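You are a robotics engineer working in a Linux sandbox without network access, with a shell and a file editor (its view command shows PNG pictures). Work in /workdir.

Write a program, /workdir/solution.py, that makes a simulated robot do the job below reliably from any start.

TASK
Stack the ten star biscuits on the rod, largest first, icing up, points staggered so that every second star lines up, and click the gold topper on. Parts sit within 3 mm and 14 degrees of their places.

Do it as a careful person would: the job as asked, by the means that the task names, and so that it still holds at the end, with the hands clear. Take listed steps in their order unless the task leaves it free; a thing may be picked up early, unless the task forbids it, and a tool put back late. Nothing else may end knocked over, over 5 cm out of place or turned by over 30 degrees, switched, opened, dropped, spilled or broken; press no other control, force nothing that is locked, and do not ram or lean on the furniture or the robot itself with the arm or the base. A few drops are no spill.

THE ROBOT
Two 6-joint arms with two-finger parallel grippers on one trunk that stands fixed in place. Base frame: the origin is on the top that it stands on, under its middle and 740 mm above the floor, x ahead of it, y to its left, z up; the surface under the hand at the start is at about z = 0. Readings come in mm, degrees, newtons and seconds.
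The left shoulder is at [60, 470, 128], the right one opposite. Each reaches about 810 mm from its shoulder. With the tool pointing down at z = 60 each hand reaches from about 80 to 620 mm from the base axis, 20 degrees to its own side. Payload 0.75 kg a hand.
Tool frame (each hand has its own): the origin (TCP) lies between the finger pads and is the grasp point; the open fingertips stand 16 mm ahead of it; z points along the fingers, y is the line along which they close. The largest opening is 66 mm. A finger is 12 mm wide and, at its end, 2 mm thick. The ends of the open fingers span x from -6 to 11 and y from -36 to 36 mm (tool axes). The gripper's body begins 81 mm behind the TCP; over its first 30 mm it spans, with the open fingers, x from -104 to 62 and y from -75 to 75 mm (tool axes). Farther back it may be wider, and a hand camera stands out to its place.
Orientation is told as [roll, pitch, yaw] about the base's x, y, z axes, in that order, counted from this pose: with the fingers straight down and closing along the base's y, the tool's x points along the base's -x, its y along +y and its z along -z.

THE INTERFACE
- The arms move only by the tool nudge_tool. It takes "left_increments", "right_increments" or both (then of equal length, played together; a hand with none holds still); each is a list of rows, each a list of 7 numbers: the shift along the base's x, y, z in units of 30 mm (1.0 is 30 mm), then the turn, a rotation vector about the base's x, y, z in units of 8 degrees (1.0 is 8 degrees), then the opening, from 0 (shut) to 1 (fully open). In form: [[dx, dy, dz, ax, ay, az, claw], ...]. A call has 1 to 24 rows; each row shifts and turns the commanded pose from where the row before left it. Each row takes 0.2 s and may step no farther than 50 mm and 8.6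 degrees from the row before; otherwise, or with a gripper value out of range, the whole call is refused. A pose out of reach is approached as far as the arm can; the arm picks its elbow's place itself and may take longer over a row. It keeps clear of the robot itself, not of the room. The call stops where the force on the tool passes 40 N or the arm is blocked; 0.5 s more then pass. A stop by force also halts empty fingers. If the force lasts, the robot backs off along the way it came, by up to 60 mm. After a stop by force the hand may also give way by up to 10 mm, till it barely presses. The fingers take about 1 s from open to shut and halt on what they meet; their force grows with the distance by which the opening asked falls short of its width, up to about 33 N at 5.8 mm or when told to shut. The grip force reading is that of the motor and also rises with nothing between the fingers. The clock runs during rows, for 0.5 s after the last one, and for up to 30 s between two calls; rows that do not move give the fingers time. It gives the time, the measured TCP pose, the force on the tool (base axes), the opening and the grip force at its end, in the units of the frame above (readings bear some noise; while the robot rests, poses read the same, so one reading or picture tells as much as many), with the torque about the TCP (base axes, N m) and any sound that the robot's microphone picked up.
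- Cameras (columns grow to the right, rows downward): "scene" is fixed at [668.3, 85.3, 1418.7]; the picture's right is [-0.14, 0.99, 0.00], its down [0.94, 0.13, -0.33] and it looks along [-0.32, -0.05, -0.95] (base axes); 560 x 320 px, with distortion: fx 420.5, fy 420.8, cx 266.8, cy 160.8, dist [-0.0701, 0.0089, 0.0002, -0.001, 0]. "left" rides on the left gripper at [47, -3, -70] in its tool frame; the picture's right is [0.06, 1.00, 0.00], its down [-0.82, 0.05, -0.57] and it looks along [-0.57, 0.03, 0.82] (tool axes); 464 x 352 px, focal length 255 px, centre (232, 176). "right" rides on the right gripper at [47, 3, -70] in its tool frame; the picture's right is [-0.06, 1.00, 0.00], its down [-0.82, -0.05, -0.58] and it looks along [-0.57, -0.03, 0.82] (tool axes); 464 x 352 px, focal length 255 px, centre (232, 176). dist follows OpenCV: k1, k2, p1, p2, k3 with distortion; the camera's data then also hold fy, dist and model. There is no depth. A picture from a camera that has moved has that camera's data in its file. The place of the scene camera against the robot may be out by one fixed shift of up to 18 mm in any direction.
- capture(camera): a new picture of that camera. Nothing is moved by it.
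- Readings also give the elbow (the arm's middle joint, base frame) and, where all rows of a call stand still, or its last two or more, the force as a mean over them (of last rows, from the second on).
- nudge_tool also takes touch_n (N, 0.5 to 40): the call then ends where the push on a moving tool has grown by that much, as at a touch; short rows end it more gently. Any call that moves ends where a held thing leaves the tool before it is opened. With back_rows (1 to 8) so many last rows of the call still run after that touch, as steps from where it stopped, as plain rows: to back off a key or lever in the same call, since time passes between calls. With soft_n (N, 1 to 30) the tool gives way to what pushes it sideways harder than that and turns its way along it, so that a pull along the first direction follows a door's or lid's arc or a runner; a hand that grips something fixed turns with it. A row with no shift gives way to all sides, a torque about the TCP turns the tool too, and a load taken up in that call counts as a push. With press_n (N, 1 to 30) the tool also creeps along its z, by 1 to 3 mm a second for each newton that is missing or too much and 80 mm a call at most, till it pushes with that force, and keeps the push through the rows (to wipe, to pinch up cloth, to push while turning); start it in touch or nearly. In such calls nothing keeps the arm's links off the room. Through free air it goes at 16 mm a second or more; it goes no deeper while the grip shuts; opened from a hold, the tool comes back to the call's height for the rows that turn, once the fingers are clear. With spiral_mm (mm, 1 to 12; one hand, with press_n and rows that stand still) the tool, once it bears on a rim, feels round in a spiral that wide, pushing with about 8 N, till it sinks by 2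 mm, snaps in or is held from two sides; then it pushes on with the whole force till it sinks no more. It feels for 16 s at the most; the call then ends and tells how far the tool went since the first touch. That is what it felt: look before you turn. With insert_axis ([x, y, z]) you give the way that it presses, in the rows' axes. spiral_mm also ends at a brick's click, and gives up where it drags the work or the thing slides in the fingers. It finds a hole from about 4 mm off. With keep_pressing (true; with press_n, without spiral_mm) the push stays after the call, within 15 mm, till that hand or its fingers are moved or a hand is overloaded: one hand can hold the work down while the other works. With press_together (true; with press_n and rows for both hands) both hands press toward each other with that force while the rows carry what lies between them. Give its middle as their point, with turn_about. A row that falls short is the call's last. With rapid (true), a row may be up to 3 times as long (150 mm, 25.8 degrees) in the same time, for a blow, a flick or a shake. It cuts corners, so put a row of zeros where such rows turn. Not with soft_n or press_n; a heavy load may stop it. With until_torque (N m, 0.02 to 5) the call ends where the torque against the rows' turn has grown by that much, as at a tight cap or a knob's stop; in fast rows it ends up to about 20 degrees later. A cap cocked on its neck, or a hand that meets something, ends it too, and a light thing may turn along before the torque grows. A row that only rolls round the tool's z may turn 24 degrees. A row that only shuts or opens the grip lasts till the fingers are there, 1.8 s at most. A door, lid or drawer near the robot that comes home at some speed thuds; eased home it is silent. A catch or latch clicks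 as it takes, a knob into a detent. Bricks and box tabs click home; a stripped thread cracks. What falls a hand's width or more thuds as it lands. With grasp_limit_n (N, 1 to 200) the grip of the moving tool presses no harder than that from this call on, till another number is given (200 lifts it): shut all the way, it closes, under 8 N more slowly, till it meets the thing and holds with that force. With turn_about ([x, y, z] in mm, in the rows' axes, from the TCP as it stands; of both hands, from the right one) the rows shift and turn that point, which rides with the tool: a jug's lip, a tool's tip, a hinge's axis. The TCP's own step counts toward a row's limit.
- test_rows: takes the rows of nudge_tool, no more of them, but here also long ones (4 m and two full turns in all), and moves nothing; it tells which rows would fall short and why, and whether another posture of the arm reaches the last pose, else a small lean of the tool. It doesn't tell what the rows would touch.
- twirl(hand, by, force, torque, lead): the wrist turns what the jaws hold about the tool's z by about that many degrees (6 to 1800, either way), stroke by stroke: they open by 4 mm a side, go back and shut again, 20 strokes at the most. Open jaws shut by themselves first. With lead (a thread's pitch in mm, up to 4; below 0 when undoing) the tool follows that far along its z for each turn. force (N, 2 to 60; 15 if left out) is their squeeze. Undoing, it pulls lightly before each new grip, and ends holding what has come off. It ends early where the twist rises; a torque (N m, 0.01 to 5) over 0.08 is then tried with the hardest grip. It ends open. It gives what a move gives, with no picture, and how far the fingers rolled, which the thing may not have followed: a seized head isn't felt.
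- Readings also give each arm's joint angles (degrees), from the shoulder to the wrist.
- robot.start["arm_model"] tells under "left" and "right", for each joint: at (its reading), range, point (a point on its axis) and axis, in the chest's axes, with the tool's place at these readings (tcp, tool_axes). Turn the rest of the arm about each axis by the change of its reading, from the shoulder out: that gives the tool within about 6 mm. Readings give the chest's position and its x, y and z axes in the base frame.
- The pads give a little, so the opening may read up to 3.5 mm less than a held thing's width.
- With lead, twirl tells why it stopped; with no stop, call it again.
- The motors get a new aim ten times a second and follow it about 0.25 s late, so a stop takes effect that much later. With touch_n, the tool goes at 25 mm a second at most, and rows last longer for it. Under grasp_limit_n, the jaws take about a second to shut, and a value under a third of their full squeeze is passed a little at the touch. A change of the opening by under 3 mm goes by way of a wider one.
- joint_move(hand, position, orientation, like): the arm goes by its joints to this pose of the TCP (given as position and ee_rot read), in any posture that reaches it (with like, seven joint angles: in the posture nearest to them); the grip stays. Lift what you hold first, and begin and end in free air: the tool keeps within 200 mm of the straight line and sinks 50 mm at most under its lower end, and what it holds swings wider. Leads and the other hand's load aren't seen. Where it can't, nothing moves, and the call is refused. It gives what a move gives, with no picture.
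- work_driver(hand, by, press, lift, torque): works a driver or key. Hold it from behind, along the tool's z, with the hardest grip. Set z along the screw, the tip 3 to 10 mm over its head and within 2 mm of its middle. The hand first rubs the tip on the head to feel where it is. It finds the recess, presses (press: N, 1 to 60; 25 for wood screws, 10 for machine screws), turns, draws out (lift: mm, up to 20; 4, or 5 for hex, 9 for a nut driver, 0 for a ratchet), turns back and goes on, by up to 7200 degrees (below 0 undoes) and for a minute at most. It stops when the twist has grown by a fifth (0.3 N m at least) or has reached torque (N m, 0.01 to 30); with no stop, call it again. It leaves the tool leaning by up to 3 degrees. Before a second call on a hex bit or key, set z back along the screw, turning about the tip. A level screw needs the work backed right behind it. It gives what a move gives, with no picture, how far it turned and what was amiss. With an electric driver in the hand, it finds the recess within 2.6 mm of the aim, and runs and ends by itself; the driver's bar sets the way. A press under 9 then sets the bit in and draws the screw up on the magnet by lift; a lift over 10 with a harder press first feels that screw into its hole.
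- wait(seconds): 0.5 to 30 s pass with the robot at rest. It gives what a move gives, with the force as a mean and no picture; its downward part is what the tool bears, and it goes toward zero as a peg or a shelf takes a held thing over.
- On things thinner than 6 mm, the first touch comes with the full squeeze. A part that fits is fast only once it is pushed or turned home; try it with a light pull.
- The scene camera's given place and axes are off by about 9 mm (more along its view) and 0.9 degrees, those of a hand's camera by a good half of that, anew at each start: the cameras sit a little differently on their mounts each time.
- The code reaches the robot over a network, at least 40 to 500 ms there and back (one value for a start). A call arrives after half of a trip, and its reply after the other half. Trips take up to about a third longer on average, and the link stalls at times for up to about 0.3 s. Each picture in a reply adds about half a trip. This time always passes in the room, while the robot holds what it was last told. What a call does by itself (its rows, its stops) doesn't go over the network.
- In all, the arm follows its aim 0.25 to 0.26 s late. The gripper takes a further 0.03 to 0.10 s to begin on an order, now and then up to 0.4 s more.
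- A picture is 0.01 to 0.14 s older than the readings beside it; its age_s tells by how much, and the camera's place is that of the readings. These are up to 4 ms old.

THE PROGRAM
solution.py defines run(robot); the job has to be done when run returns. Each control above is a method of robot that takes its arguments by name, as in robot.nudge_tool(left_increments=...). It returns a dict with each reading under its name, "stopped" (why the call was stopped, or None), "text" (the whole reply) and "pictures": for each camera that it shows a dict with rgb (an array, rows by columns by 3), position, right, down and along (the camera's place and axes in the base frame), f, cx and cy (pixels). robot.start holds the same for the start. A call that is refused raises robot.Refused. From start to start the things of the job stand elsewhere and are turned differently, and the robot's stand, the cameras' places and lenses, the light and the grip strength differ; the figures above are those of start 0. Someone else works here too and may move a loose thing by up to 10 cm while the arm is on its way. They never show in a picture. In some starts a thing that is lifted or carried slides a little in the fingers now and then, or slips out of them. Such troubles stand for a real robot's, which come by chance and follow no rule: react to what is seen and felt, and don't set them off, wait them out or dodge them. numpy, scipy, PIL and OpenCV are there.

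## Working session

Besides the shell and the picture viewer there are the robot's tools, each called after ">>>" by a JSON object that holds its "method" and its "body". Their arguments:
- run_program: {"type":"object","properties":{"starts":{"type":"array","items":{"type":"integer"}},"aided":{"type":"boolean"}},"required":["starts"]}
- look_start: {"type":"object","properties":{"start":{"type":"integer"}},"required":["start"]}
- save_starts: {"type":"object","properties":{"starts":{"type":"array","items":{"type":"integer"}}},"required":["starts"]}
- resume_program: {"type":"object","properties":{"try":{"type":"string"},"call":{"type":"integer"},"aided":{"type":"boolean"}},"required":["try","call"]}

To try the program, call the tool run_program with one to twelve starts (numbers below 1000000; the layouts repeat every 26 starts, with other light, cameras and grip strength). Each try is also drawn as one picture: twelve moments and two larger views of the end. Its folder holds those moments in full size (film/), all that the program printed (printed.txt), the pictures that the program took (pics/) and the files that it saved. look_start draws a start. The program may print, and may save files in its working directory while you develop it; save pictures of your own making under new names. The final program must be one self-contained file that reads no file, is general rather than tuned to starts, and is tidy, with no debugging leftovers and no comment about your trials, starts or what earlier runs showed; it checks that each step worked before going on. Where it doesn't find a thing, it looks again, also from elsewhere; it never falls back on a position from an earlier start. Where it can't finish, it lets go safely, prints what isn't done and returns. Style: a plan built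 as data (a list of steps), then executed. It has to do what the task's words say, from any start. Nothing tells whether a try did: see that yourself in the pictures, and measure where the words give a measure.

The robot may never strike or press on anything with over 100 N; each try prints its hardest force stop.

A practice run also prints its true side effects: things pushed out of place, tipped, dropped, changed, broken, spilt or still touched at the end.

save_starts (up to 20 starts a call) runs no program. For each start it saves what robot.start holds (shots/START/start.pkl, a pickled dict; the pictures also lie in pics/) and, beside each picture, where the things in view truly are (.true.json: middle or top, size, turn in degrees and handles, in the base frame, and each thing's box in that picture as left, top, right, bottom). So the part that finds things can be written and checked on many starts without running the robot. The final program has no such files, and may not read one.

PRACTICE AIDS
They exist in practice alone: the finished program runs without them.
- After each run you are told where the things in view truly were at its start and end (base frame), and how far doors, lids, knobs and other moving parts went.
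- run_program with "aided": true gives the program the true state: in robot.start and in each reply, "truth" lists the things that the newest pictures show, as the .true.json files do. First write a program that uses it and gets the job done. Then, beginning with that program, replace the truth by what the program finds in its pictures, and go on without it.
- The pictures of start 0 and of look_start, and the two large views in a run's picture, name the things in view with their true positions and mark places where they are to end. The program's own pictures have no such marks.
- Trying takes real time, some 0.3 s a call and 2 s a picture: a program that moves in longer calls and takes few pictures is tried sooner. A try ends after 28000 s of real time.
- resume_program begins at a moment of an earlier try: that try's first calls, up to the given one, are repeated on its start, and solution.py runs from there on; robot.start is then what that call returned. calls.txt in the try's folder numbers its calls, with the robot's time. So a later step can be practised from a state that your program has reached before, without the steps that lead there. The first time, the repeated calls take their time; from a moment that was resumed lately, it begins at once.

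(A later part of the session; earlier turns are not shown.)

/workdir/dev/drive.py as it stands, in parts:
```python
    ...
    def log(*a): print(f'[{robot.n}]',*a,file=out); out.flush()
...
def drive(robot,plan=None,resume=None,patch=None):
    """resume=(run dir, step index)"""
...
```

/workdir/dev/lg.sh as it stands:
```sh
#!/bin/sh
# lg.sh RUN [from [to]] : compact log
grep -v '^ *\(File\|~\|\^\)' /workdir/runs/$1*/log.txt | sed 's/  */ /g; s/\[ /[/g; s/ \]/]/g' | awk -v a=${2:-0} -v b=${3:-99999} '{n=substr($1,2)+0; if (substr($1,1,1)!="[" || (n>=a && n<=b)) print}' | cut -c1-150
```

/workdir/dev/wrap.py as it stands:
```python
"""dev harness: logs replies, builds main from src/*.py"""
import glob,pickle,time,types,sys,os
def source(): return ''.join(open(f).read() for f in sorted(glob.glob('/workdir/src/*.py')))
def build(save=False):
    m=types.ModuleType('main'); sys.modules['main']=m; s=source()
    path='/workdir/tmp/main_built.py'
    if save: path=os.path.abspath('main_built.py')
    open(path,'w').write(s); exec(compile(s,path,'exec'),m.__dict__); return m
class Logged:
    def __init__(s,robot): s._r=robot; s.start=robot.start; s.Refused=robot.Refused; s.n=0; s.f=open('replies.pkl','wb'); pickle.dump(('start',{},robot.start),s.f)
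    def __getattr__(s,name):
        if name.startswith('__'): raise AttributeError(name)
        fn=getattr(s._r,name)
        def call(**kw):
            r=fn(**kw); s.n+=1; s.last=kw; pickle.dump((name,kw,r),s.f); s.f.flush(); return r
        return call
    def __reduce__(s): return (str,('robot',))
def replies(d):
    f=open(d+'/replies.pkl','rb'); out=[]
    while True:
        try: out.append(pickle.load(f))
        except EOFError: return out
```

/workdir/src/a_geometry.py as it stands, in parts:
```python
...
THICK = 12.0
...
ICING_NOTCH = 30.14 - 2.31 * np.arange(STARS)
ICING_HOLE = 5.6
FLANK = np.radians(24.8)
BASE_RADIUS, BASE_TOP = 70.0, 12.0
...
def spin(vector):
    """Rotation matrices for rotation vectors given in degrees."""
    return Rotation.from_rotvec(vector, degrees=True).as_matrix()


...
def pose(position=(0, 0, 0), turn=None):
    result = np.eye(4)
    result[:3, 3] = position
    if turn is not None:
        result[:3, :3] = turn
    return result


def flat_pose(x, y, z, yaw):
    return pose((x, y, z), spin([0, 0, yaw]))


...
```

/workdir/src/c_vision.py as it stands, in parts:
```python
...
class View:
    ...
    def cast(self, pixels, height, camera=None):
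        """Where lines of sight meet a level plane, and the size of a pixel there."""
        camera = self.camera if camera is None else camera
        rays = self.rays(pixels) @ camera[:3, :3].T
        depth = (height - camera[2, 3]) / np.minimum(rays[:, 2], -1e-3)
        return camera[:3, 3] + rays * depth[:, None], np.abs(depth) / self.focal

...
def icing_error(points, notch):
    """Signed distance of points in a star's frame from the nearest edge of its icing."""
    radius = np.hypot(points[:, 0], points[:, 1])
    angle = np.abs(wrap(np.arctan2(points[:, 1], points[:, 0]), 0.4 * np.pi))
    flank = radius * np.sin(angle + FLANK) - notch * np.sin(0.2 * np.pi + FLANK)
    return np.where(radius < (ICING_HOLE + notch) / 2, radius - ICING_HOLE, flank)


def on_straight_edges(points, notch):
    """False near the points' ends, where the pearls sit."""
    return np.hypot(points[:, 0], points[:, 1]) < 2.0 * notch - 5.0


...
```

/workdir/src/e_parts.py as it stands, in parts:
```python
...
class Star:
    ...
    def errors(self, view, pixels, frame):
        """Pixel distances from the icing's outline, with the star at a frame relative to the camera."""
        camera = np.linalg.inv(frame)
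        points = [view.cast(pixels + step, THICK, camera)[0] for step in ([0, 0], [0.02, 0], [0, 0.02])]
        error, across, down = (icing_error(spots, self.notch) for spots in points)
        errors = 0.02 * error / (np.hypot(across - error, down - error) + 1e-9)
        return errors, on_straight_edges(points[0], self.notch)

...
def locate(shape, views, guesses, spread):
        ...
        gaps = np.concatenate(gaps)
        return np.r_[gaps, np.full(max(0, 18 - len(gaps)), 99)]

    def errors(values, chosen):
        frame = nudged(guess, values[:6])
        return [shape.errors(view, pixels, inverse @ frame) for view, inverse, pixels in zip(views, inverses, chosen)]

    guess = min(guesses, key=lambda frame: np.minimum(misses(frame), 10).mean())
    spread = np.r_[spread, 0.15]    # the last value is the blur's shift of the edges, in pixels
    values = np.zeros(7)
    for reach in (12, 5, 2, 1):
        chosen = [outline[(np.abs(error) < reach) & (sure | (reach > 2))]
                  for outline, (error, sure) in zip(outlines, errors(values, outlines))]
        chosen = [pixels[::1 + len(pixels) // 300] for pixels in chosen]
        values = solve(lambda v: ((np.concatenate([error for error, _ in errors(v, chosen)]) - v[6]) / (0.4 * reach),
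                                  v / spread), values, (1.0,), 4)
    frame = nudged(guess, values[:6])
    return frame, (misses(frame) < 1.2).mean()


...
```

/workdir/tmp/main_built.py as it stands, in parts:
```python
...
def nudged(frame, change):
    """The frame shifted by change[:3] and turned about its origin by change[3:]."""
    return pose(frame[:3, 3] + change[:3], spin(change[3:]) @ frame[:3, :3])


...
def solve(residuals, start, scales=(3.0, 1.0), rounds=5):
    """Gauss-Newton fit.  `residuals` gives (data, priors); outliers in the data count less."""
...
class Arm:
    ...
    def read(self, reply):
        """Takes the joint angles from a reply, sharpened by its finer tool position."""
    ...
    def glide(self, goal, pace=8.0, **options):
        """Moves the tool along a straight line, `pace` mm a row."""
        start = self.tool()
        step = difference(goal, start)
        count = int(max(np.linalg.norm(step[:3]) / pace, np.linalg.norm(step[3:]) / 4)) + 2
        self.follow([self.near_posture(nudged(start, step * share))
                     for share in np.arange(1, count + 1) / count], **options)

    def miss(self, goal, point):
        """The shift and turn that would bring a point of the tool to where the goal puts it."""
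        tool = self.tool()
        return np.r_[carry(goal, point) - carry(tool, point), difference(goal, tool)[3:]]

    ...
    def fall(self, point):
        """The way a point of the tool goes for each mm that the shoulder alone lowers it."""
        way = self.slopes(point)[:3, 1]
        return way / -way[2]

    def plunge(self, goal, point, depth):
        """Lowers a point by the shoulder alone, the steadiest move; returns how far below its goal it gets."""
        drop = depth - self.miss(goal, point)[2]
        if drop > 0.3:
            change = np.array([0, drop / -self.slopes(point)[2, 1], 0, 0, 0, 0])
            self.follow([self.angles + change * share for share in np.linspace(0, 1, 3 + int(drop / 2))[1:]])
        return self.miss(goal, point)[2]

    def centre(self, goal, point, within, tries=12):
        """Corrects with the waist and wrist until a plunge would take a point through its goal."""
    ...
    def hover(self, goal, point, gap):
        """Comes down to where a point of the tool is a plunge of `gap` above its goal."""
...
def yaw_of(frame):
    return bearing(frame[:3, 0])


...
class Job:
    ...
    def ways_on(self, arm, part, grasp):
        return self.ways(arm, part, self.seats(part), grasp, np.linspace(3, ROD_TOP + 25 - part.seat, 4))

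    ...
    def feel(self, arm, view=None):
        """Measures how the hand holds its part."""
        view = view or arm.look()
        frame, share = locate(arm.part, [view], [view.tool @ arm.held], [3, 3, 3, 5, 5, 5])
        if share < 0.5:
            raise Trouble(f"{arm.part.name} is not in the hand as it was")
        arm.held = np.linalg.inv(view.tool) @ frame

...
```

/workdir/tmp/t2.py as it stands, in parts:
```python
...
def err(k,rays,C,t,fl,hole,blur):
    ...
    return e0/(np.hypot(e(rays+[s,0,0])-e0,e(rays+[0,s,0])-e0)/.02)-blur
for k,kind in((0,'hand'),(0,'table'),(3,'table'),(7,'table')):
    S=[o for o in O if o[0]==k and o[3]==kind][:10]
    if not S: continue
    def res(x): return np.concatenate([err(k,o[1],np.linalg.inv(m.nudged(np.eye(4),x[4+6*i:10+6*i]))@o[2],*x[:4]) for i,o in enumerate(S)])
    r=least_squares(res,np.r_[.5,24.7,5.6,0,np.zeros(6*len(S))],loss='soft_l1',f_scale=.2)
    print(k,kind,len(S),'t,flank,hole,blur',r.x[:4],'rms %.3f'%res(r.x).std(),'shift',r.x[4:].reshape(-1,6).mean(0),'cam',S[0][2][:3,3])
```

```bash
cd /workdir && sed -i 's/    def res(x): return np.concatenate(\[err(k,o\[1\],\(.*\),\*x\[:4\]) for i,o in enumerate(S)\])/    def res(x): return np.r_[np.concatenate([err(k,o[1],\1,*x[:4]) for i,o in enumerate(S)]),np.full(100,x[3]*10)]/' tmp/t2.py && sed -i "s/'rms %.3f'%res(r.x).std()/'mad %.3f'%np.median(np.abs(res(r.x)))/" tmp/t2.py && python tmp/t2.py
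```

```text
0 hand 7 t,flank,hole,blur [-0.   24.89  5.39 -0.02] mad 0.157 shift [ 0.03  0.   -0.04  0.01  0.06  0.  ] cam [-97.52   6.2   44.88]
0 table 10 t,flank,hole,blur [ 0.4  24.75  5.62 -0.01] mad 1.423 shift [ 0.03 -0.01  0.03  0.03  0.02 -0.  ] cam [-23.49  96.95  82.65]
3 table 10 t,flank,hole,blur [ 0.   25.38  5.58 -0.01] mad 0.165 shift [ 0.5   0.3  -0.45 -0.07  0.1   0.15] cam [-32.24 -83.06 103.72]
7 table 4 t,flank,hole,blur [-0.   25.27  5.48 -0.  ] mad 0.138 shift [ 0.65  0.88  0.6  -0.22  0.15 -0.05] cam [-28.11 -73.52 130.05]
```

```bash
cd /workdir && python - <<'E'
s=open('tmp/t2.py').read()
s=s[:s.index("for k,kind in")]+'''
for k,kind in((0,'hand'),(0,'table'),(3,'table'),(7,'table')):
    S=[o for o in O if o[0]==k and o[3]==kind]
    S=[o for o in S if np.median(np.abs(err(k,o[1],o[2],.3,24.7,5.6,0)))<1.5]; S=sorted(S,key=lambda o:np.linalg.norm(o[2][:3,3]))[:4]
    print(k,kind,len(S),S[0][2][:3,3])
    for t in(0,.2,.4,.6,.8):
      for bl in(0,-.3):
        def res(x): return np.concatenate([err(k,o[1],np.linalg.inv(m.nudged(np.eye(4),x[2+6*i:8+6*i]))@o[2],t,*x[:2],bl) for i,o in enumerate(S)])/.2
        x=m.solve(lambda x:(res(x),[]),np.r_[24.7,5.6,np.zeros(6*len(S))],(6,2,1.5))
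        print('  t',t,'blur',bl,'flank,hole',x[:2],'cost %.3f'%np.log1p(res(x)**2).mean(),'shift',x[2:].reshape(-1,6).mean(0))
'''
open('tmp/t2.py','w').write(s)
E
python tmp/t2.py
```

```text
0 hand 4 [-97.05   6.07  44.08]
  t 0 blur 0 flank,hole [24.45  5.25] cost 0.499 shift [ 0.9  -0.04 -0.33  0.02  0.05  0.04]
  t 0 blur -0.3 flank,hole [24.59  4.91] cost 0.557 shift [ 0.17 -0.01 -0.04 -0.   -0.02  0.  ]
  t 0.2 blur 0 flank,hole [24.41  5.42] cost 0.467 shift [ 1.52 -0.06 -0.46  0.03  0.1   0.06]
  t 0.2 blur -0.3 flank,hole [24.55  5.12] cost 0.478 shift [ 0.79 -0.02 -0.16  0.01  0.02  0.03]
  t 0.4 blur 0 flank,hole [24.38  5.55] cost 0.467 shift [ 2.14 -0.08 -0.59  0.04  0.14  0.09]
  t 0.4 blur -0.3 flank,hole [24.52  5.3 ] cost 0.437 shift [ 1.41 -0.04 -0.29  0.02  0.06  0.06]
  t 0.6 blur 0 flank,hole [24.35  5.66] cost 0.482 shift [ 2.76 -0.11 -0.72  0.04  0.19  0.1 ]
  t 0.6 blur -0.3 flank,hole [24.49  5.47] cost 0.435 shift [ 2.03 -0.07 -0.41  0.03  0.1   0.08]
  t 0.8 blur 0 flank,hole [24.33  5.79] cost 0.510 shift [ 3.38 -0.13 -0.85  0.05  0.24  0.13]
  t 0.8 blur -0.3 flank,hole [24.46  5.63] cost 0.457 shift [ 2.65 -0.09 -0.54  0.04  0.15  0.1 ]
0 table 4 [-23.8   96.83  45.96]
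  t 0 blur 0 flank,hole [24.45  5.56] cost 0.395 shift [ 0.21  0.19  0.07  0.11 -0.37  0.1 ]
  t 0 blur -0.3 flank,hole [24.56  5.23] cost 0.344 shift [ 0.03  0.79  0.36  0.03 -0.36  0.04]
  t 0.2 blur 0 flank,hole [24.43  5.88] cost 0.441 shift [ 0.35 -0.3  -0.04  0.16 -0.37  0.13]
  t 0.2 blur -0.3 flank,hole [24.54  5.4 ] cost 0.357 shift [ 0.18  0.3   0.25  0.07 -0.37  0.09]
  t 0.4 blur 0 flank,hole [24.4   6.22] cost 0.504 shift [ 0.49 -0.79 -0.16  0.22 -0.37  0.16]
  t 0.4 blur -0.3 flank,hole [24.52  5.68] cost 0.407 shift [ 0.32 -0.19  0.14  0.12 -0.37  0.11]
  t 0.6 blur 0 flank,hole [24.36  6.57] cost 0.578 shift [ 0.62 -1.29 -0.28  0.28 -0.36  0.18]
  t 0.6 blur -0.3 flank,hole [24.49  6.01] cost 0.473 shift [ 0.45 -0.67  0.03  0.18 -0.37  0.14]
  t 0.8 blur 0 flank,hole [24.32  6.91] cost 0.656 shift [ 0.75 -1.79 -0.4   0.34 -0.35  0.19]
  t 0.8 blur -0.3 flank,hole [24.45  6.35] cost 0.550 shift [ 0.58 -1.16 -0.09  0.24 -0.36  0.16]
3 table 4 [-70.71   4.53  91.13]
  t 0 blur 0 flank,hole [24.58  5.65] cost 0.274 shift [ 0.25 -0.04 -1.33 -0.05 -0.07  0.01]
  t 0 blur -0.3 flank,hole [24.58  5.45] cost 0.316 shift [-0.16  0.04 -0.81 -0.07 -0.15  0.02]
  t 0.2 blur 0 flank,hole [24.6   5.72] cost 0.244 shift [ 0.46 -0.06 -1.43 -0.03 -0.01  0.  ]
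  t 0.2 blur -0.3 flank,hole [24.59  5.53] cost 0.263 shift [ 0.04  0.03 -0.9  -0.05 -0.09  0.01]
  t 0.4 blur 0 flank,hole [24.61  5.78] cost 0.260 shift [ 0.66 -0.08 -1.53 -0.01  0.05  0.  ]
  t 0.4 blur -0.3 flank,hole [24.6   5.59] cost 0.245 shift [ 0.25  0.01 -1.   -0.04 -0.03  0.01]
  t 0.6 blur 0 flank,hole [24.63  5.82] cost 0.309 shift [ 0.86 -0.09 -1.63  0.    0.11  0.  ]
  t 0.6 blur -0.3 flank,hole [24.62  5.64] cost 0.274 shift [ 0.45 -0.01 -1.1  -0.02  0.03  0.  ]
  t 0.8 blur 0 flank,hole [24.64  5.84] cost 0.370 shift [ 1.06 -0.1  -1.72  0.03  0.17  0.  ]
  t 0.8 blur -0.3 flank,hole [24.63  5.68] cost 0.327 shift [ 0.65 -0.02 -1.2  -0.01  0.09  0.  ]
7 table 2 [-30.66 -73.84  75.18]
  t 0 blur 0 flank,hole [24.4   5.65] cost 0.459 shift [ 0.07  0.22 -1.04  0.36  0.06  0.1 ]
  t 0 blur -0.3 flank,hole [24.45  5.41] cost 0.442 shift [-0.28 -0.66 -0.27  0.47  0.02  0.11]
  t 0.2 blur 0 flank,hole [24.39  5.74] cost 0.501 shift [ 0.22  0.58 -1.27  0.22  0.09  0.07]
  t 0.2 blur -0.3 flank,hole [24.43  5.51] cost 0.449 shift [-0.14 -0.3  -0.5   0.33  0.06  0.09]
  t 0.4 blur 0 flank,hole [24.37  5.82] cost 0.560 shift [ 0.36  0.95 -1.5   0.08  0.11  0.05]
  t 0.4 blur -0.3 flank,hole [24.41  5.6 ] cost 0.493 shift [ 0.01  0.06 -0.72  0.19  0.08  0.07]
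  t 0.6 blur 0 flank,hole [24.34  5.89] cost 0.622 shift [ 0.52  1.32 -1.73 -0.05  0.12  0.03]
  t 0.6 blur -0.3 flank,hole [24.38  5.69] cost 0.549 shift [ 0.16  0.44 -0.96  0.05  0.09  0.04]
  t 0.8 blur 0 flank,hole [24.32  5.97] cost 0.684 shift [ 0.67  1.69 -1.96 -0.17  0.14  0.01]
  t 0.8 blur -0.3 flank,hole [24.35  5.77] cost 0.612 shift [ 0.31  0.8  -1.18 -0.08  0.11  0.02]
```

```bash
cd /workdir && python - <<'E'
import re
def sub(f,a,b):
    s=open(f).read(); assert a in s,(f,a); open(f,'w').write(s.replace(a,b))
sub('src/a_geometry.py','ICING_HOLE = 5.6\nFLANK = np.radians(24.8)','ICING_HOLE, ICING_THICK = 5.55, 0.35\nFLANK = np.radians(24.5)')
sub('src/c_vision.py','radius - ICING_HOLE, flank)','ICING_HOLE - radius, flank)')
sub('src/e_parts.py','''        points = [view.cast(pixels + step, THICK, camera)[0] for step in ([0, 0], [0.02, 0], [0, 0.02])]
        error, across, down = (icing_error(spots, self.notch) for spots in points)
        errors = 0.02 * error / (np.hypot(across - error, down - error) + 1e-9)
        return errors, on_straight_edges(points[0], self.notch)''','''        probes = np.vstack([pixels, pixels + [0.02, 0], pixels + [0, 0.02]])
        top, foot = (view.cast(probes, height, camera)[0] for height in (THICK, THICK - ICING_THICK))
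        error, across, down = np.minimum(icing_error(top, self.notch), icing_error(foot, self.notch)).reshape(3, -1)
        errors = 0.02 * error / (np.hypot(across - error, down - error) + 1e-9)
        return errors, on_straight_edges(top[:len(pixels)], self.notch)''')
sub('src/e_parts.py','spread = np.r_[spread, 0.15]','spread = np.r_[spread, 0.02]')
sub('src/e_parts.py','- v[6]) / (0.4 * reach)','+ 0.1 - v[6]) / (0.4 * reach)')
E
cat > solution.py <<'E'
import sys; sys.path.insert(0,'/workdir/dev')
import drive, numpy as np
def plan(m):
    def pick(job): job.pick(job.stars[0])
    def test(job):
        arm=next(a for a in job.arms if a.part); part=arm.part
        ways=job.ways_on(arm,part,np.linalg.inv(arm.held)); yaw=m.yaw_of(ways[0][1]); tip=job.aim(arm,ways[0][1])
        for off in ((0,0),(-1.5,0),(1.5,0),(-3,0),(3,0),(0,1.5),(0,-1.5),(-1,0),(-2,0),(1,0),(0,2.5),(0,-2.5)):
            def at(h,o=off): return m.flat_pose(*tip[:2],h,yaw)@m.pose((*o,0))@np.linalg.inv(arm.held)
            arm.glide(at(tip[2]+18)); job.feel(arm); hole=arm.held[:3,3]
            arm.hover(at(tip[2]),hole,3.5); arm.centre(at(tip[2]),hole,.55)
            e0=-arm.miss(at(tip[2],(0,0)),hole)[:3]; e0=e0+arm.fall(hole)*e0[2]
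            d=arm.plunge(at(tip[2]),hole,4.0)
            if d>1: d=arm.plunge(at(tip[2]),hole,7.0)
            R=m.spin([0,0,-yaw]); e=-arm.miss(at(tip[2],(0,0)),hole)[:3]
            m.log('RESULT',off,'aimed',(R@e0).round(1),'got',(R@e).round(1),'F',(R@arm.force).round(1))
            if d>4.5: arm.glide(at(tip[2]+3,(R@e)[:2]),3)
    return [('survey',),pick,test]
def run(robot): drive.drive(robot,plan,('010_start1',1))
E
```

```text
(no output)
```

>>> {"method": "resume_program", "body": {"try": "010_start1", "call": 52}}

```text
start 1: the program crashed; ended at 93 s after 0 calls; force stops 0; side effects: none; picture: runs/022_start1/film.png
truly, at the start (base frame, mm): biscuit tree stand middle [263.0, 5.0, 77.0], turned 15.0 degrees; iced star biscuit middle [304.0, -345.0, 6.0], turned 157.0 degrees; iced star biscuit middle [212.0, 190.0, 6.0], turned -32.0 degrees; iced star biscuit middle [488.0, 380.0, 6.0], turned 16.0 degrees; iced star biscuit middle [490.0, -117.0, 6.0], turned 128.0 degrees; iced star biscuit middle [289.0, 383.0, 6.0], turned -109.0 degrees; iced star biscuit middle [101.0, -31.0, 6.0], turned 10.0 degrees; iced star biscuit middle [447.0, 87.0, 6.0], turned 127.0 degrees; iced star biscuit middle [170.0, -178.0, 6.0], turned 68.0 degrees; iced star biscuit middle [430.0, 272.0, 6.0], turned -100.0 degrees; iced star biscuit middle [344.0, 244.0, 6.0], turned 4.0 degrees; star topper middle [-30.0, 93.0, 23.0], turned -89.0 degrees
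truly, at the end (base frame, mm): biscuit tree stand middle [263.0, 5.0, 77.0], turned 15.0 degrees; iced star biscuit middle [304.0, -345.0, 6.0], turned 157.0 degrees; iced star biscuit middle [212.0, 190.0, 6.0], turned -32.0 degrees; iced star biscuit middle [488.0, 380.0, 6.0], turned 16.0 degrees; iced star biscuit middle [490.0, -117.0, 6.0], turned 128.0 degrees; iced star biscuit middle [289.0, 383.0, 6.0], turned -109.0 degrees; iced star biscuit middle [101.0, -31.0, 6.0], turned 10.0 degrees; iced star biscuit middle [447.0, 87.0, 6.0], turned 127.0 degrees; iced star biscuit middle [170.0, -178.0, 6.0], turned 68.0 degrees; iced star biscuit middle [430.0, 272.0, 6.0], turned -100.0 degrees; iced star biscuit middle [344.0, 244.0, 6.0], turned 4.0 degrees; star topper middle [-30.0, 93.0, 23.0], turned -89.0 degrees
Traceback (most recent call last):
  File "solution.py", line 19, in run
    def run(robot): drive.drive(robot,plan,('010_start1',1))
                    ~~~~~~~~~~~^^^^^^^^^^^^^^^^^^^^^^^^^^^^^
  File "/workdir/dev/drive.py", line 53, in drive
    for i,(step,*args) in list(enumerate(plan(m) if plan else m.PLAN))[first:]:
          ^^^^^^^^^^^^
TypeError: cannot unpack non-iterable function object
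```

```bash
cd /workdir && dev/lg.sh 022 | grep -E 'RESULT|rod|===|TROUB|grip'
```

```text
(no output)
```

```bash
cd /workdir && sed -i "s/return \[('survey',),pick,test\]/return [('survey',),(pick,),(test,)]/" solution.py
```

```text
(no output)
```

>>> {"method": "resume_program", "body": {"try": "010_start1", "call": 52}}

```text
start 1: the program ran to its end; ended at 116 s after 14 calls; force stops 0; side effects: none; picture: runs/023_start1/film.png
truly, at the start (base frame, mm): biscuit tree stand middle [263.0, 5.0, 77.0], turned 15.0 degrees; iced star biscuit middle [304.0, -345.0, 6.0], turned 157.0 degrees; iced star biscuit middle [212.0, 190.0, 6.0], turned -32.0 degrees; iced star biscuit middle [488.0, 380.0, 6.0], turned 16.0 degrees; iced star biscuit middle [490.0, -117.0, 6.0], turned 128.0 degrees; iced star biscuit middle [289.0, 383.0, 6.0], turned -109.0 degrees; iced star biscuit middle [101.0, -31.0, 6.0], turned 10.0 degrees; iced star biscuit middle [447.0, 87.0, 6.0], turned 127.0 degrees; iced star biscuit middle [170.0, -178.0, 6.0], turned 68.0 degrees; iced star biscuit middle [430.0, 272.0, 6.0], turned -100.0 degrees; iced star biscuit middle [344.0, 244.0, 6.0], turned 4.0 degrees; star topper middle [-30.0, 93.0, 23.0], turned -89.0 degrees
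truly, at the end (base frame, mm): biscuit tree stand middle [263.0, 5.0, 77.0], turned 15.0 degrees; iced star biscuit middle [293.0, -351.0, 6.0], turned 154.0 degrees; iced star biscuit middle [212.0, 190.0, 6.0], turned -32.0 degrees; iced star biscuit middle [488.0, 380.0, 6.0], turned 16.0 degrees; iced star biscuit middle [490.0, -117.0, 6.0], turned 128.0 degrees; iced star biscuit middle [289.0, 383.0, 6.0], turned -109.0 degrees; iced star biscuit middle [101.0, -31.0, 6.0], turned 10.0 degrees; iced star biscuit middle [447.0, 87.0, 6.0], turned 127.0 degrees; iced star biscuit middle [170.0, -178.0, 6.0], turned 68.0 degrees; iced star biscuit middle [430.0, 272.0, 6.0], turned -100.0 degrees; iced star biscuit middle [344.0, 244.0, 6.0], turned 4.0 degrees; star topper middle [-30.0, 93.0, 23.0], turned -89.0 degrees
failed at <function plan.<locals>.pick at 0x7f6810bd0180> [] Trouble('the right arm was stopped: stopped in row 5 (right hand): the held thing left the tool; the commanded pose is now the measured one')
```

```bash
cd /workdir && dev/lg.sh 023 | grep -E 'RESULT|rod|===|TROUB|grip'
```

```text
[52] === step 1 []
[65] grip 0.0 -> 65.2 30.1
[66] TROUBLE the right arm was stopped: stopped in row 5 (right hand): the held thing left the tool; the commanded pose is now the measured one
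```

```bash
cd /workdir && dev/lg.sh 023; dev/lg.sh 020 | head -60
```

```text
[52] === step 1 []
[52] choose star 1 right [302.89 -343.56 0. 0. 0. -41.63] lean 36
[54] locate star 1 [304.7 -343.4 -0.1 0.2 -0.2 -41.6] 1.00 in hand [3. 6.8 -77.8 1.5 12.9 0.2] w 65.9
[55] glide z=43.9 err [-0. 0.3 1.3 -0. -0.2 -0.1] F [0.1 1.7 6.1]
[56] locate star 1 [304.8 -343.1 0.1 0.3 -0.2 -41.6] 1.00 in hand [6.1 -0.1 -47.2 0.5 12.2 0.2] w 65.9
[57] glide z=36.6 err [0.2 -1. -0.1 0. -0.1 0.2] F [-0.6 2.7 5.9]
[58] plunge -3.5 err [-0.6 0.3 2.5 -0.4 0.1 0.1] F [-0.9 -1.8 3.]
[59] locate star 1 [304.7 -343.1 0.1 0.3 -0.2 -41.5] 1.00 in hand [9.6 -0.3 -35. 0.8 12. -0.1] w 65.9
[61] centre err [0.1 1.6 2.3 0.2 -0.1 0.] q [56. 3. 138. -45. 54. 128.]
[62] plunge 3.0 err [-0.1 0.4 -2.6 -0.7 -0.2 0.2] F [-0.7 0.6 8.9]
[63] glide z=25.6 err [0.7 -0.1 -0. -0. -0.2 0.2] F [5.5 8.1 3.]
[64] plunge 0.0 err [0.7 -0.1 4. -0.1 -0.6 0.4] F [-5.2 -2.5 19.1]
[65] grip 0.0 -> 65.2 30.1
[66] TROUBLE the right arm was stopped: stopped in row 5 (right hand): the held thing left the tool; the commanded pose is now the measured one
Traceback (most recent call last):
main.Trouble: the right arm was stopped: stopped in row 5 (right hand): the held thing left the tool; the commanded pose is now the measured one
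[52] === step 1 [0, 1, [(200, [(-3.5, 8.5, 30), (-7.0, 6.5, 30), (-7.0, 1, 30), (-7.0, 1, 30)]), (10, [(-3.5, 8.5, 30), (-7.0, 6.5, 30), (-7.0, 1, 30)
[54] locate star 1 [303.98 -342.93 0.34 0.18 -0.24 -41.64] share 1.00 in hand [7.5 6.65 -68.95 1.61 6.76 0.22] w 65.9
[55] glide z=41.6 err [0.59 -0.68 0.75 0.17 -0.16 -0.05] F [0.2 1.6 6.2]
[56] locate star 1 [303.97 -342.54 0.47 0.15 -0.31 -41.61] share 1.00 in hand [8.88 0.79 -42.83 0.19 6.06 0.08] w 65.9
[57] sink z=34.7 err [0.27 0.09 -0.16 -0.7 -0.07 0.39] F [-5.3 -6.1 3.2]
[58] locate star 1 [303.89 -342.38 0.59 0.14 -0.36 -41.63] share 1.00 in hand [10.87 -0.12 -34.86 1.12 5.93 -0.45] w 65.9
[58] centre 0.23 err [-0.1 0.34 0.28 -0.78 -0.11 0.44] q [53. 0. 138. -38. 52. 119.]
[58] RES ---- 200 (-3.5, 8.5, 30)
[59] sink z=28.3 err [0. 1.89 2.14 -1.24 0.02 0.38] F [-7.1 -6.4 15.3]
[60] locate star 1 [303.82 -342.3 0.26 0.17 -0.35 -41.61] share 1.00 in hand [11.22 -1.73 -31.65 1.57 5.86 -0.4] w 65.9
[60] RES in seen 1.00 back [-3.57 1.94 11.04] rot [-1.4 -29.9 0.8] w 65.9 F [-7.1 -6.4 15.3]
[61] grip 66.0 -> 65.9 0.4
[62] glide z=65.5 err [0.64 -1.38 -3.22 -0.48 0.14 -0.12] F [1.2 0.5 -7.8]
[64] locate star 1 [304.29 -343.01 0.26 0.16 -0.23 -41.64] share 1.00 in hand [7.99 -0.58 -71.23 0.18 6.2 0.25] w 65.9
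[65] glide z=41.5 err [0.3 -0.91 0.26 -0.2 0.03 -0.25] F [0.5 2. 5.6]
[66] locate star 1 [304.01 -342.58 0.37 0.14 -0.26 -41.61] share 1.00 in hand [9.36 1.99 -41.92 0.52 5.92 0.32] w 65.9
[67] sink z=34.6 err [0.64 -0.55 -0.3 -1.07 0.04 -0.08] F [-5.6 -9.2 1.8]
[68] locate star 1 [304.08 -342.49 0.39 0.15 -0.31 -41.59] share 1.00 in hand [10.18 0.74 -35.07 1.4 5.83 0.12] w 65.9
[76] centre 0.27 err [0.25 0.14 0.74 -1.1 0.29 -0.66] q [52. 1. 137. -37. 52. 118.]
[76] RES ---- 10 (-3.5, 8.5, 30)
[77] sink z=28.1 err [0.15 1.9 2.47 -1.6 0.04 -0.15] F [-6.8 -7.3 9.7]
[78] locate star 1 [304.03 -342.39 0.57 0.17 -0.32 -41.62] share 1.00 in hand [10.94 -1.65 -31.55 1.99 5.87 0.1] w 65.9
[78] RES in seen 1.00 back [-3.25 2.05 10.96] rot [-2. -29.9 0.4] w 65.9 F [-6.8 -7.3 9.7]
[79] grip 66.0 -> 65.9 0.2
[80] glide z=65.6 err [-0.14 0.53 -0.55 0.04 0.03 -0.04] F [1.1 0.5 -9.5]
[82] locate star 1 [304.5 -342.79 0.2 0.22 -0.2 -41.61] share 1.00 in hand [1.17 1.11 -70.45 0.55 12.19 -0.09] w 65.9
[83] glide z=41.2 err [0.11 0.43 -0.32 -0.15 0.07 0.06] F [-0.8 0.9 6.3]
[84] locate star 1 [304.33 -342.41 0.42 0.17 -0.25 -41.6] share 1.00 in hand [6.85 -0.05 -42.48 0.47 11.86 -0.02] w 65.9
[85] sink z=34.4 err [0.84 1.88 0.16 -0.86 0.03 -0.04] F [-6. -8.4 2.]
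[86] locate star 1 [304.2 -341.96 0.39 0.24 -0.32 -41.59] share 1.00 in hand [7.47 -1.69 -36.39 1.28 11.89 0.11] w 65.9
[87] centre 0.24 err [0.12 -0.19 0.94 -1.16 0.21 -0.67] q [56. 3. 137. -43. 56. 126.]
[87] RES ---- 200 (-3, 8.5, 36)
[88] sink z=27.9 err [-0.14 0.76 0.53 -1.7 0.07 -0.53] F [-5.5 -6.1 4.1]
[89] locate star 1 [304.41 -341.64 0.33 0.11 -0.34 -41.94] share 1.00 in hand [10. -0.12 -30.6 2. 11.77 0.23] w 65.9
[89] RES entry seen 1.00 back [-3.21 0.48 8.87] rot [-2. -35.8 0.4] w 65.9 F [-5.5 -6.1 4.1]
[90] glide z=25.9 err [0.97 0.38 1.42 0.4 -0.31 -0.34] F [6.9 9.1 -5.3]
[91] sink z=20.4 err [0.6 1.25 4.62 -0.26 -0.6 0.29] F [-11.1 -8.9 19.3]
[92] sink z=20.4 err [0.65 1.39 4.4 -0.55 -0.7 0.59] F [-10.5 -8.9 29.2]
[93] locate star 1 [304.29 -339.82 0.38 0.19 -0.36 -42.15] share 1.00 in hand [12.01 -0.24 -27.58 0.97 12.56 -0.81] w 66.0
[93] RES in seen 1.00 back [-4.64 0.13 5.31] rot [-0.7 -36.6 1.1] w 66.0 F [-10.5 -8.9 29.2]
[94] grip 0.0 -> 65.7 32.2
[95] locate star 1 [304.53 -339.81 0.27 0.16 -0.31 -42.02] share 1.00 in hand [12.1 -0.15 -27.59 0.98 12.68 -0.83] w 65.7
[95] RES gripped seen 1.00 back [-4.74 0.03 5.26] rot [-0.7 -36.7 1.1] w 65.7 F [-10.1 -9.7 28.9]
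[96] glide z=36.5 err [-1.55 -0.52 -3.08 -0.32 0.52 0.06] F [0.3 -0.1 -10.3]
[97] locate star 1 [303.16 -339.16 9.06 0.57 0.1 -41.8] share 1.00 in hand [12.14 -0.09 -27.81 1.36 12.77 -0.59] w 65.4
[97] RES lifted seen 1.00 back [-4.83 0.08 5.46] rot [-1.1 -36.8 1.] w 65.4 F [0.3 -0.1 -10.3]
[100] locate star 1 [305.32 -336.59 16.64 2.53 -0.1 -41.9] share 1.00 in hand [11.9 -0.12 -28.39 1.45 13.93 -0.61] w 65.4
[100] RES shaken seen 1.00 back [-4.85 0.12 5.77] rot [-1.2 -37.9 1.] w 65.4 F [-0.7 1.7 5.5]
[103] locate star 1 [305.04 -335.46 14.63 3.6 0.91 -41.95] share 1.00 in hand [11.32 -0.17 -28.91 1.55 15.4 -0.62] w 65.4
[103] RES shaken seen 1.00 back [-4.58 0.18 6.04] rot [-1.3 -39.4 1.1] w 65.4 F [1.5 0.7 5.6]
[104] TROUBLE the right arm was stopped: stopped in row 5 (right hand): the force on the tool passed its limit at 40 N (the readings are from after th
[105] grip 66.0 -> 66.0 0.0
[106] glide z=60.6 err [-0.66 0.46 -1.39 -0.01 0.2 -0.31] F [-0.2 0.3 -9.1]
[108] locate star 1 [301.92 -342.8 0.05 0.19 -0.19 -41.95] share 1.00 in hand [0.99 -4.7 -71.75 0.21 12.15 0.19] w 66.0
[109] glide z=41.1 err [0.48 -0.36 -0.45 0.24 0.04 -0.42] F [0.1 1. 6.3]
[110] locate star 1 [301.25 -342.14 0.37 0.22 -0.26 -41.93] share 1.00 in hand [5.9 0.72 -42.03 0.2 11.95 0.44] w 66.0
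[111] sink z=34.4 err [-0.03 1.42 0.97 -0.85 -0. 0.1] F [-5. -7.6 2.9]
[112] locate star 1 [301.31 -341.99 0.57 0.17 -0.3 -41.92] share 1.00 in hand [8.51 -1.13 -37.37 1.2 11.88 -0.03] w 66.0
[115] centre 0.44 err [0.44 -0.08 1.51 -1.1 0.15 -0.53] q [57. 3. 137. -43. 56. 127.]
[115] RES ---- 10 (-3, 8.5, 36)
```

```bash
cd /workdir && for r in 017 018 019 020; do echo == $r; grep RES runs/$r*/log.txt | sed 's/  */ /g; s/\[ /[/g; s/ \]/]/g; s/RES //; s/seen //' | cut -c1-100 | head -48; done
```

```text
== 017
[65] ---- lean 40
[65] hover back [-2.25 0.42 12.48] rot [-0.84 -0.25 -0.68] w 65.9 F [-2.2 -6.6 2.8]
[66] to -2,9 back [-2.39 1.12 8.61] rot [-1.38 -0.24 -0.12] w 65.9 F [-3.2 -1.7 5.3]
[67] to -5,5.5 back [-5.53 1.29 6.14] rot [-1.61 -0.19 0.21] w 65.9 F [-1.9 -5.5 6.5]
[68] to -5.5,2 back [-5.65 1.15 3.97] rot [-2.04 -0.41 0.54] w 66.0 F [-6.1 -7.8 16.1]
[69] in 1.00 back [-4.15 0.1 4.34] rot [-2.48 -0.3 0.77] w 66.0 F [-6.1 -7.8 16.1]
[71] gripped 0.97 back [-4.14 -0.03 4.27] rot [-2.56 -0.3 0.7] w 65.6 F [-5.2 -9. 14.3]
[74] lifted 0.97 back [-4.11 -0.03 4.4] rot [-2.83 -0.35 0.62] w 65.5 F [-0.5 -0.6 -9.7]
[88] ---- lean 40
[88] hover back [-3.03 -0.46 12.67] rot [-0.66 -0.24 -1.] w 65.8 F [-1.4 -3.4 1.5]
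[89] to -3,8.5 back [-3.42 1.11 8.71] rot [-1.34 -0.27 -0.59] w 65.8 F [-5.7 -6.6 3.8]
[90] in 1.00 back [-3.26 0.4 8.61] rot [-1.74 -0.12 0.16] w 65.8 F [-5.7 -6.6 3.8]
[92] gripped 1.00 back [-3.24 0.17 8.54] rot [-1.58 -0.16 0.46] w 63.8 F [-5.7 -9.1 7.]
== 018
[61] ---- [(-3, 9.5, 32), (-6, 6, 32), (-6.5, 3, 32)]
[61] hover back [-2.93 -0.3 13.14] rot [-1.1 -31.7 -0.5] w 65.9 F [-2.4 -3.9 2.3]
[62] to -3,9.5 back [-3.31 1.14 9.22] rot [-1.6 -31.7 0.1] w 65.9 F [-5.5 -8.9 2.4]
[63] 1.00 back [-3.56 0.63 9.18] rot [-1.9 -31.6 0.5] w 65.9 F [-5.5 -8.9 2.4]
[64] to -6,6 back [-5.04 0.72 6.38] rot [-1.8 -31.8 0.6] w 65.9 F [-3.8 -5.1 8.5]
[65] 1.00 back [-4.93 0.2 6.04] rot [-1.9 -31.7 1.8] w 65.9 F [-3.8 -5.1 8.5]
[66] to -6.5,3 back [-5.13 0.26 5.2] rot [-1.6 -31.8 1.6] w 65.9 F [-2.5 -7.3 15.9]
[67] in 1.00 back [-5.29 0.13 5.42] rot [-2. -31.7 1.7] w 65.9 F [-2.5 -7.3 15.9]
[69] gripped 1.00 back [-5.33 0.16 5.36] rot [-2.1 -31.8 1.6] w 65.2 F [-3.9 -9. 14.3]
[71] lifted 1.00 back [-5.07 0.29 6.09] rot [-3.2 -31.6 2.6] w 64.7 F [1. 0.1 -9.8]
[74] opened 1.00 back [-5. 0.28 6.49] rot [-2.5 -31.4 2.6] w 65.7 F [-1.1 -0.8 -0.2]
[76] rose 6 1.00 back [-4.98 0.46 11.66] rot [-2.4 -31.5 2.3] w 65.7 F [1.9 1.5 -10.1]
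[76] star z 0.7391104160361286
[78] rose 14 1.00 back [-5.4 0.85 19.48] rot [-2.5 -31.5 2.3] w 65.7 F [0.7 -1.5 -9.7]
[78] star z 0.5299322376571312
[87] ---- [(-5, 9.5, 24), (-7, 6, 24), (-7.5, 3, 24)]
[87] hover back [-4.91 -0.12 16.08] rot [-0.1 -22.5 0.9] w 65.7 F [-6.1 -3.1 0.4]
[88] to -5,9.5 back [-3.91 0.79 10.36] rot [0. -21.9 0.3] w 65.7 F [-6.8 -5. 2.6]
[89] 1.00 back [-4.04 0.47 10.71] rot [-0. -21.5 0.2] w 65.7 F [-6.8 -5. 2.6]
[90] to -7,6 back [-3.84 0.67 9.26] rot [0.3 -22. 0.5] w 65.7 F [-4.8 -1.5 17.5]
[91] in 1.00 back [-3.45 0.26 9.39] rot [0.2 -21.7 0.5] w 65.7 F [-4.8 -1.5 17.5]
[103] ---- [(-3, 8.5, 40), (-6, 6, 26), (-7.5, 3, 24)]
[103] hover back [-2.75 0.28 16.25] rot [-1.3 -40.3 -0.3] w 65.7 F [-0.6 -1.9 1.3]
[104] to -3,8.5 back [-2.21 0.72 9.41] rot [-2.2 -40.5 -0.3] w 65.7 F [-6.3 -8. 5.1]
[105] 1.00 back [-2.24 0.47 8.89] rot [-2.5 -40.4 0.1] w 65.7 F [-6.3 -8. 5.1]
[106] to -6,6 back [-6.58 1.39 7.43] rot [0.5 -26.1 -0.1] w 65.7 F [5.4 8.9 -0.5]
[107] 1.00 back [-6.47 0.14 7.66] rot [0.5 -25.8 0.9] w 65.7 F [5.4 8.9 -0.5]
[108] to -7.5,3 back [-6.56 0.24 6.47] rot [-0.1 -24.4 0.6] w 65.7 F [-13.1 -11.9 19.7]
[109] in 1.00 back [-6.69 0.17 6.84] rot [-0.5 -24.2 0.7] w 65.7 F [-13.1 -11.9 19.7]
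[111] gripped 1.00 back [-6.81 0.05 6.81] rot [-0.5 -24.1 0.7] w 64.8 F [-9.5 -2.3 25.9]
[113] lifted 1.00 back [-6.84 0.09 7.07] rot [-1. -24. 0.8] w 65.0 F [0.7 0.4 -10.7]
[116] opened 1.00 back [-6.82 0.1 7.13] rot [-1. -24.2 0.8] w 65.9 F [-3. -2.6 -0.4]
[118] rose 6 1.00 back [-6.43 0.06 7.55] rot [-1.3 -26.5 1.1] w 65.9 F [0.6 -0.5 -10.3]
[118] star z 3.232937056047274
[120] rose 14 1.00 back [-6.83 1.13 19.37] rot [-0.7 -23.9 1.1] w 65.9 F [0.5 -0.8 -9.2]
[120] star z 0.7021397811090565
[132] ---- [(-4, 9, 28), (-7.5, 4, 28)]
[132] hover back [-3.87 0.34 14.44] rot [0. -26.4 0.2] w 65.9 F [-4.2 -2.7 -0.9]
[133] to -4,9 back [-2.64 -1.13 10.15] rot [-0. -25.8 -0.3] w 65.9 F [-8.3 -1.9 2.3]
[134] 1.00 back [-2.67 -1.17 10.27] rot [-0.1 -25.4 -0.4] w 65.9 F [-8.3 -1.9 2.3]
[135] to -7.5,4 back [-2.93 -0.48 9.06] rot [0.1 -26. -0.3] w 65.9 F [-7.4 -5.5 21.1]
[136] in 1.00 back [-2.83 -0.61 9.19] rot [0. -25.7 -0.4] w 65.9 F [-7.4 -5.5 21.1]
[147] ---- [(-6, 9, 24), (-8, 3, 24)]
[147] hover back [-5.63 -0.18 15.59] rot [-0.4 -22.3 -0.5] w 65.9 F [-4. -3.4 2.1]
[148] to -6,9 back [-3.71 0.72 10.64] rot [-0.5 -21.4 -0.6] w 65.9 F [-6.4 -4.8 2.9]
[149] 1.00 back [-3.32 0.81 10.43] rot [-0.6 -21.1 -0.6] w 65.9 F [-6.4 -4.8 2.9]
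[150] to -8,3 back [-3.62 1.31 8.93] rot [-0.3 -21.4 -0.4] w 65.8 F [-6.3 -2.6 25.9]
[151] in 1.00 back [-3.47 0.78 9.43] rot [-0.4 -21. -0.3] w 65.8 F [-6.3 -2.6 25.9]
== 019
[60] ---- [(-4, 9, 24), (-9, 7, 24), (-9, 2, 24), (-9, 2, 24)]
[60] hover back [-3.81 0.31 13.53] rot [0.2 -22.8 -0.1] w 65.9 F [-6.7 -2.9 3.7]
[61] to -4,9 back [-1.19 -0.48 9.87] rot [0.2 -22.5 0.1] w 65.9 F [-8.4 -4.9 4.6]
[62] 1.00 back [-1.92 -0.68 10.12] rot [0.1 -22.1 0.1] w 65.9 F [-8.4 -4.9 4.6]
[63] to -9,7 back [-6.82 0.81 8.13] rot [-0.1 -24.3 0.3] w 65.9 F [10.4 3.5 -3.1]
[64] to -9,2 back [-6.11 0.83 7.05] rot [0. -24.7 0.1] w 65.9 F [-11.4 -4.3 24.7]
[65] to -9,2 back [-6.08 0.8 6.94] rot [0. -24.7 0.1] w 65.9 F [-15. -6.5 32.8]
[66] in 1.00 back [-6.67 -0.01 7.15] rot [-0. -24.3 0.5] w 65.9 F [-15. -6.5 32.8]
[68] gripped 1.00 back [-6.86 -0. 7.42] rot [-0. -24.4 0.4] w 65.0 F [-5.2 -2.8 3.9]
[70] lifted 1.00 back [-6.46 0. 7.73] rot [-0.1 -27.4 0.4] w 64.3 F [2.3 0.8 -11.1]
[74] rose 14 1.00 back [-3.23 -0.61 26.34] rot [-0.2 -25.2 0.3] w 66.2 F [2.8 0.2 -12.1]
[74] star z 0.24623041449303426
[86] ---- [(-4, 9, 24), (-9, 7, 24), (-9, 2, 24), (-9, 2, 24)]
[86] hover back [-3.89 0.52 15.06] rot [-0.3 -22.5 -0.2] w 66.2 F [-4.9 -3.6 -1.3]
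[87] to -4,9 back [-1.13 0.86 10.52] rot [-0.1 -22.1 -0.2] w 66.2 F [-9.1 -2.5 0.8]
[88] 1.00 back [-0.94 0.73 10.9] rot [-0.2 -21.8 -0.5] w 66.2 F [-9.1 -2.5 0.8]
[89] to -9,7 back [-7. -0.06 9.31] rot [0.2 -24.4 0.1] w 66.2 F [9.6 5.2 -4.5]
[90] to -9,2 back [-4.68 -0.6 7.28] rot [0.1 -24.3 -0.2] w 66.2 F [-12.9 -7.8 12.2]
[91] to -9,2 back [-4.57 -0.47 7.02] rot [0.2 -24.2 -0.2] w 66.2 F [-1.4 -2.3 17.]
[92] in 1.00 back [-7.11 -0.02 7.08] rot [0.2 -23.8 -0.4] w 66.2 F [-1.4 -2.3 17.]
[94] gripped 1.00 back [-7.24 -0.07 6.89] rot [0.3 -23.9 -0.4] w 65.0 F [-1. -5.7 29.2]
[96] lifted 1.00 back [-6.83 -0.22 7.42] rot [1.2 -24.4 -1.1] w 64.6 F [1.9 2.2 -9.8]
[100] rose 14 1.00 back [-6.36 -0.62 21.63] rot [-0. -24. -0.9] w 65.9 F [1.4 -0.3 -10.7]
[100] star z 0.19207114268097714
[110] ---- [(-4, 9, 24), (-9, 7, 24), (-9, 2, 24), (-9, 2, 24)]
[110] hover back [-4.47 -0.21 15.07] rot [0.3 -22.5 0.1] w 65.9 F [-6.7 -1.9 -0.3]
[111] to -4,9 back [-3.51 -0.43 9.82] rot [0.3 -21.9 -0.1] w 65.9 F [-6.9 -5.1 1.6]
[112] 1.00 back [-3.26 -0.98 9.98] rot [0. -21.6 0.] w 65.9 F [-6.9 -5.1 1.6]
[113] to -9,7 back [-7.38 0.37 9.88] rot [0.1 -24.4 0.2] w 65.9 F [10.3 4.2 -3.5]
[114] to -9,2 back [-4.39 -0.9 7.43] rot [0. -24.3 -0.1] w 65.9 F [-12.1 -7.7 10.7]
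[115] to -9,2 back [-4.09 -0.64 7.06] rot [0.1 -24.4 -0.2] w 65.9 F [0.8 -2.5 25.]
[116] in 1.00 back [-6.22 -0.03 7.5] rot [-0. -24.1 -0.4] w 65.9 F [0.8 -2.5 25.]
[118] gripped 1.00 back [-6.43 -0.01 7.52] rot [-0. -24.1 -0.1] w 64.5 F [-7.4 -3.8 25.2]
[120] lifted 1.00 back [-5.76 0.02 8.2] rot [-0.2 -27.6 0.5] w 63.9 F [1.5 -0.1 -11.3]
[124] rose 14 1.00 back [-6.16 -0.57 23.08] rot [-0.2 -24.2 0.1] w 65.9 F [1.8 0.9 -11.2]
[124] star z 0.4723593011577426
[133] ---- [(-4, 9, 30), (-9, 7, 30), (-9, 2, 30), (-9, 2, 30)]
[133] hover back [-4.41 -0.12 15.83] rot [-1.1 -29.5 -0.3] w 65.9 F [-3.4 -6.1 1.5]
[134] to -4,9 back [-3.94 0.11 9.44] rot [-2. -29.5 -0.] w 65.9 F [-7.2 -6.6 4.9]
[135] 1.00 back [-3.88 0.5 8.87] rot [-2.3 -29.3 0.1] w 65.9 F [-7.2 -6.6 4.9]
[136] to -9,7 back [-8.06 -0.32 7.79] rot [0.1 -30.2 -0.] w 65.9 F [7. 9.7 -4.2]
[137] to -9,2 back [-8.69 0.62 5.61] rot [-0.4 -30.6 0.9] w 65.9 F [-9.7 -9.8 15.6]
[138] to -9,2 back [-8.72 0.73 5.2] rot [-0.7 -30.7 1.1] w 66.0 F [-13.2 -11.4 25.3]
[139] in 1.00 back [-5.76 0.17 5.39] rot [-1.2 -30.6 0.9] w 66.0 F [-13.2 -11.4 25.3]
[141] gripped 1.00 back [-5.88 0.07 5.34] rot [-1.3 -30.4 0.8] w 65.3 F [-12.9 -11.3 23.5]
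[143] lifted 1.00 back [-5.19 0.22 6.48] rot [-3. -30.4 2.6] w 64.8 F [1.1 -1.4 -10.3]
[147] rose 14 1.00 back [-5.69 0.76 19.09] rot [-1.3 -30.5 1.8] w 66.0 F [0.6 -0.4 -10.5]
[147] star z 0.9287591714957721
== 020
[58] ---- 200 (-3.5, 8.5, 30)
[60] in 1.00 back [-3.57 1.94 11.04] rot [-1.4 -29.9 0.8] w 65.9 F [-7.1 -6.4 15.3]
[76] ---- 10 (-3.5, 8.5, 30)
[78] in 1.00 back [-3.25 2.05 10.96] rot [-2. -29.9 0.4] w 65.9 F [-6.8 -7.3 9.7]
[87] ---- 200 (-3, 8.5, 36)
[89] entry 1.00 back [-3.21 0.48 8.87] rot [-2. -35.8 0.4] w 65.9 F [-5.5 -6.1 4.1]
[93] in 1.00 back [-4.64 0.13 5.31] rot [-0.7 -36.6 1.1] w 66.0 F [-10.5 -8.9 29.2]
[95] gripped 1.00 back [-4.74 0.03 5.26] rot [-0.7 -36.7 1.1] w 65.7 F [-10.1 -9.7 28.9]
[97] lifted 1.00 back [-4.83 0.08 5.46] rot [-1.1 -36.8 1.] w 65.4 F [0.3 -0.1 -10.3]
[100] shaken 1.00 back [-4.85 0.12 5.77] rot [-1.2 -37.9 1.] w 65.4 F [-0.7 1.7 5.5]
[103] shaken 1.00 back [-4.58 0.18 6.04] rot [-1.3 -39.4 1.1] w 65.4 F [1.5 0.7 5.6]
[115] ---- 10 (-3, 8.5, 36)
[117] in 1.00 back [-2.83 2.57 10.88] rot [-2.1 -35.9 0.9] w 66.0 F [-6.4 -8.8 8.6]
[130] ---- 200 (-2.5, 8.5, 42)
[132] in 1.00 back [-1.98 1.81 11.3] rot [-1.9 -41.7 0.4] w 66.0 F [-6.8 -6. 6.7]
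[142] ---- 10 (-2.5, 8.5, 42)
[144] entry 1.00 back [-2.6 0.24 8.25] rot [-2.1 -41.5 0.] w 66.0 F [-5. -6.2 5.1]
[148] in 0.95 back [-3.6 0.02 3.64] rot [-1. -42.7 0.7] w 66.1 F [-6.5 -12.3 22.2]
[150] gripped 0.95 back [-3.56 -0.12 3.47] rot [-1.2 -42.7 0.4] w 66.0 F [-5.7 -10.8 20.]
[152] lifted 0.95 back [-4.1 -0.02 3.78] rot [-1.4 -43.2 0.5] w 66.0 F [1.1 -1.6 -9.8]
[155] shaken 0.95 back [-3.03 -0.11 3.8] rot [-1.3 -44.8 0.6] w 66.0 F [0.1 2.5 5.5]
[158] shaken 0.95 back [-3.18 -0. 3.95] rot [-1.3 -45.4 0.6] w 66.0 F [-0.5 1.2 4.9]
```

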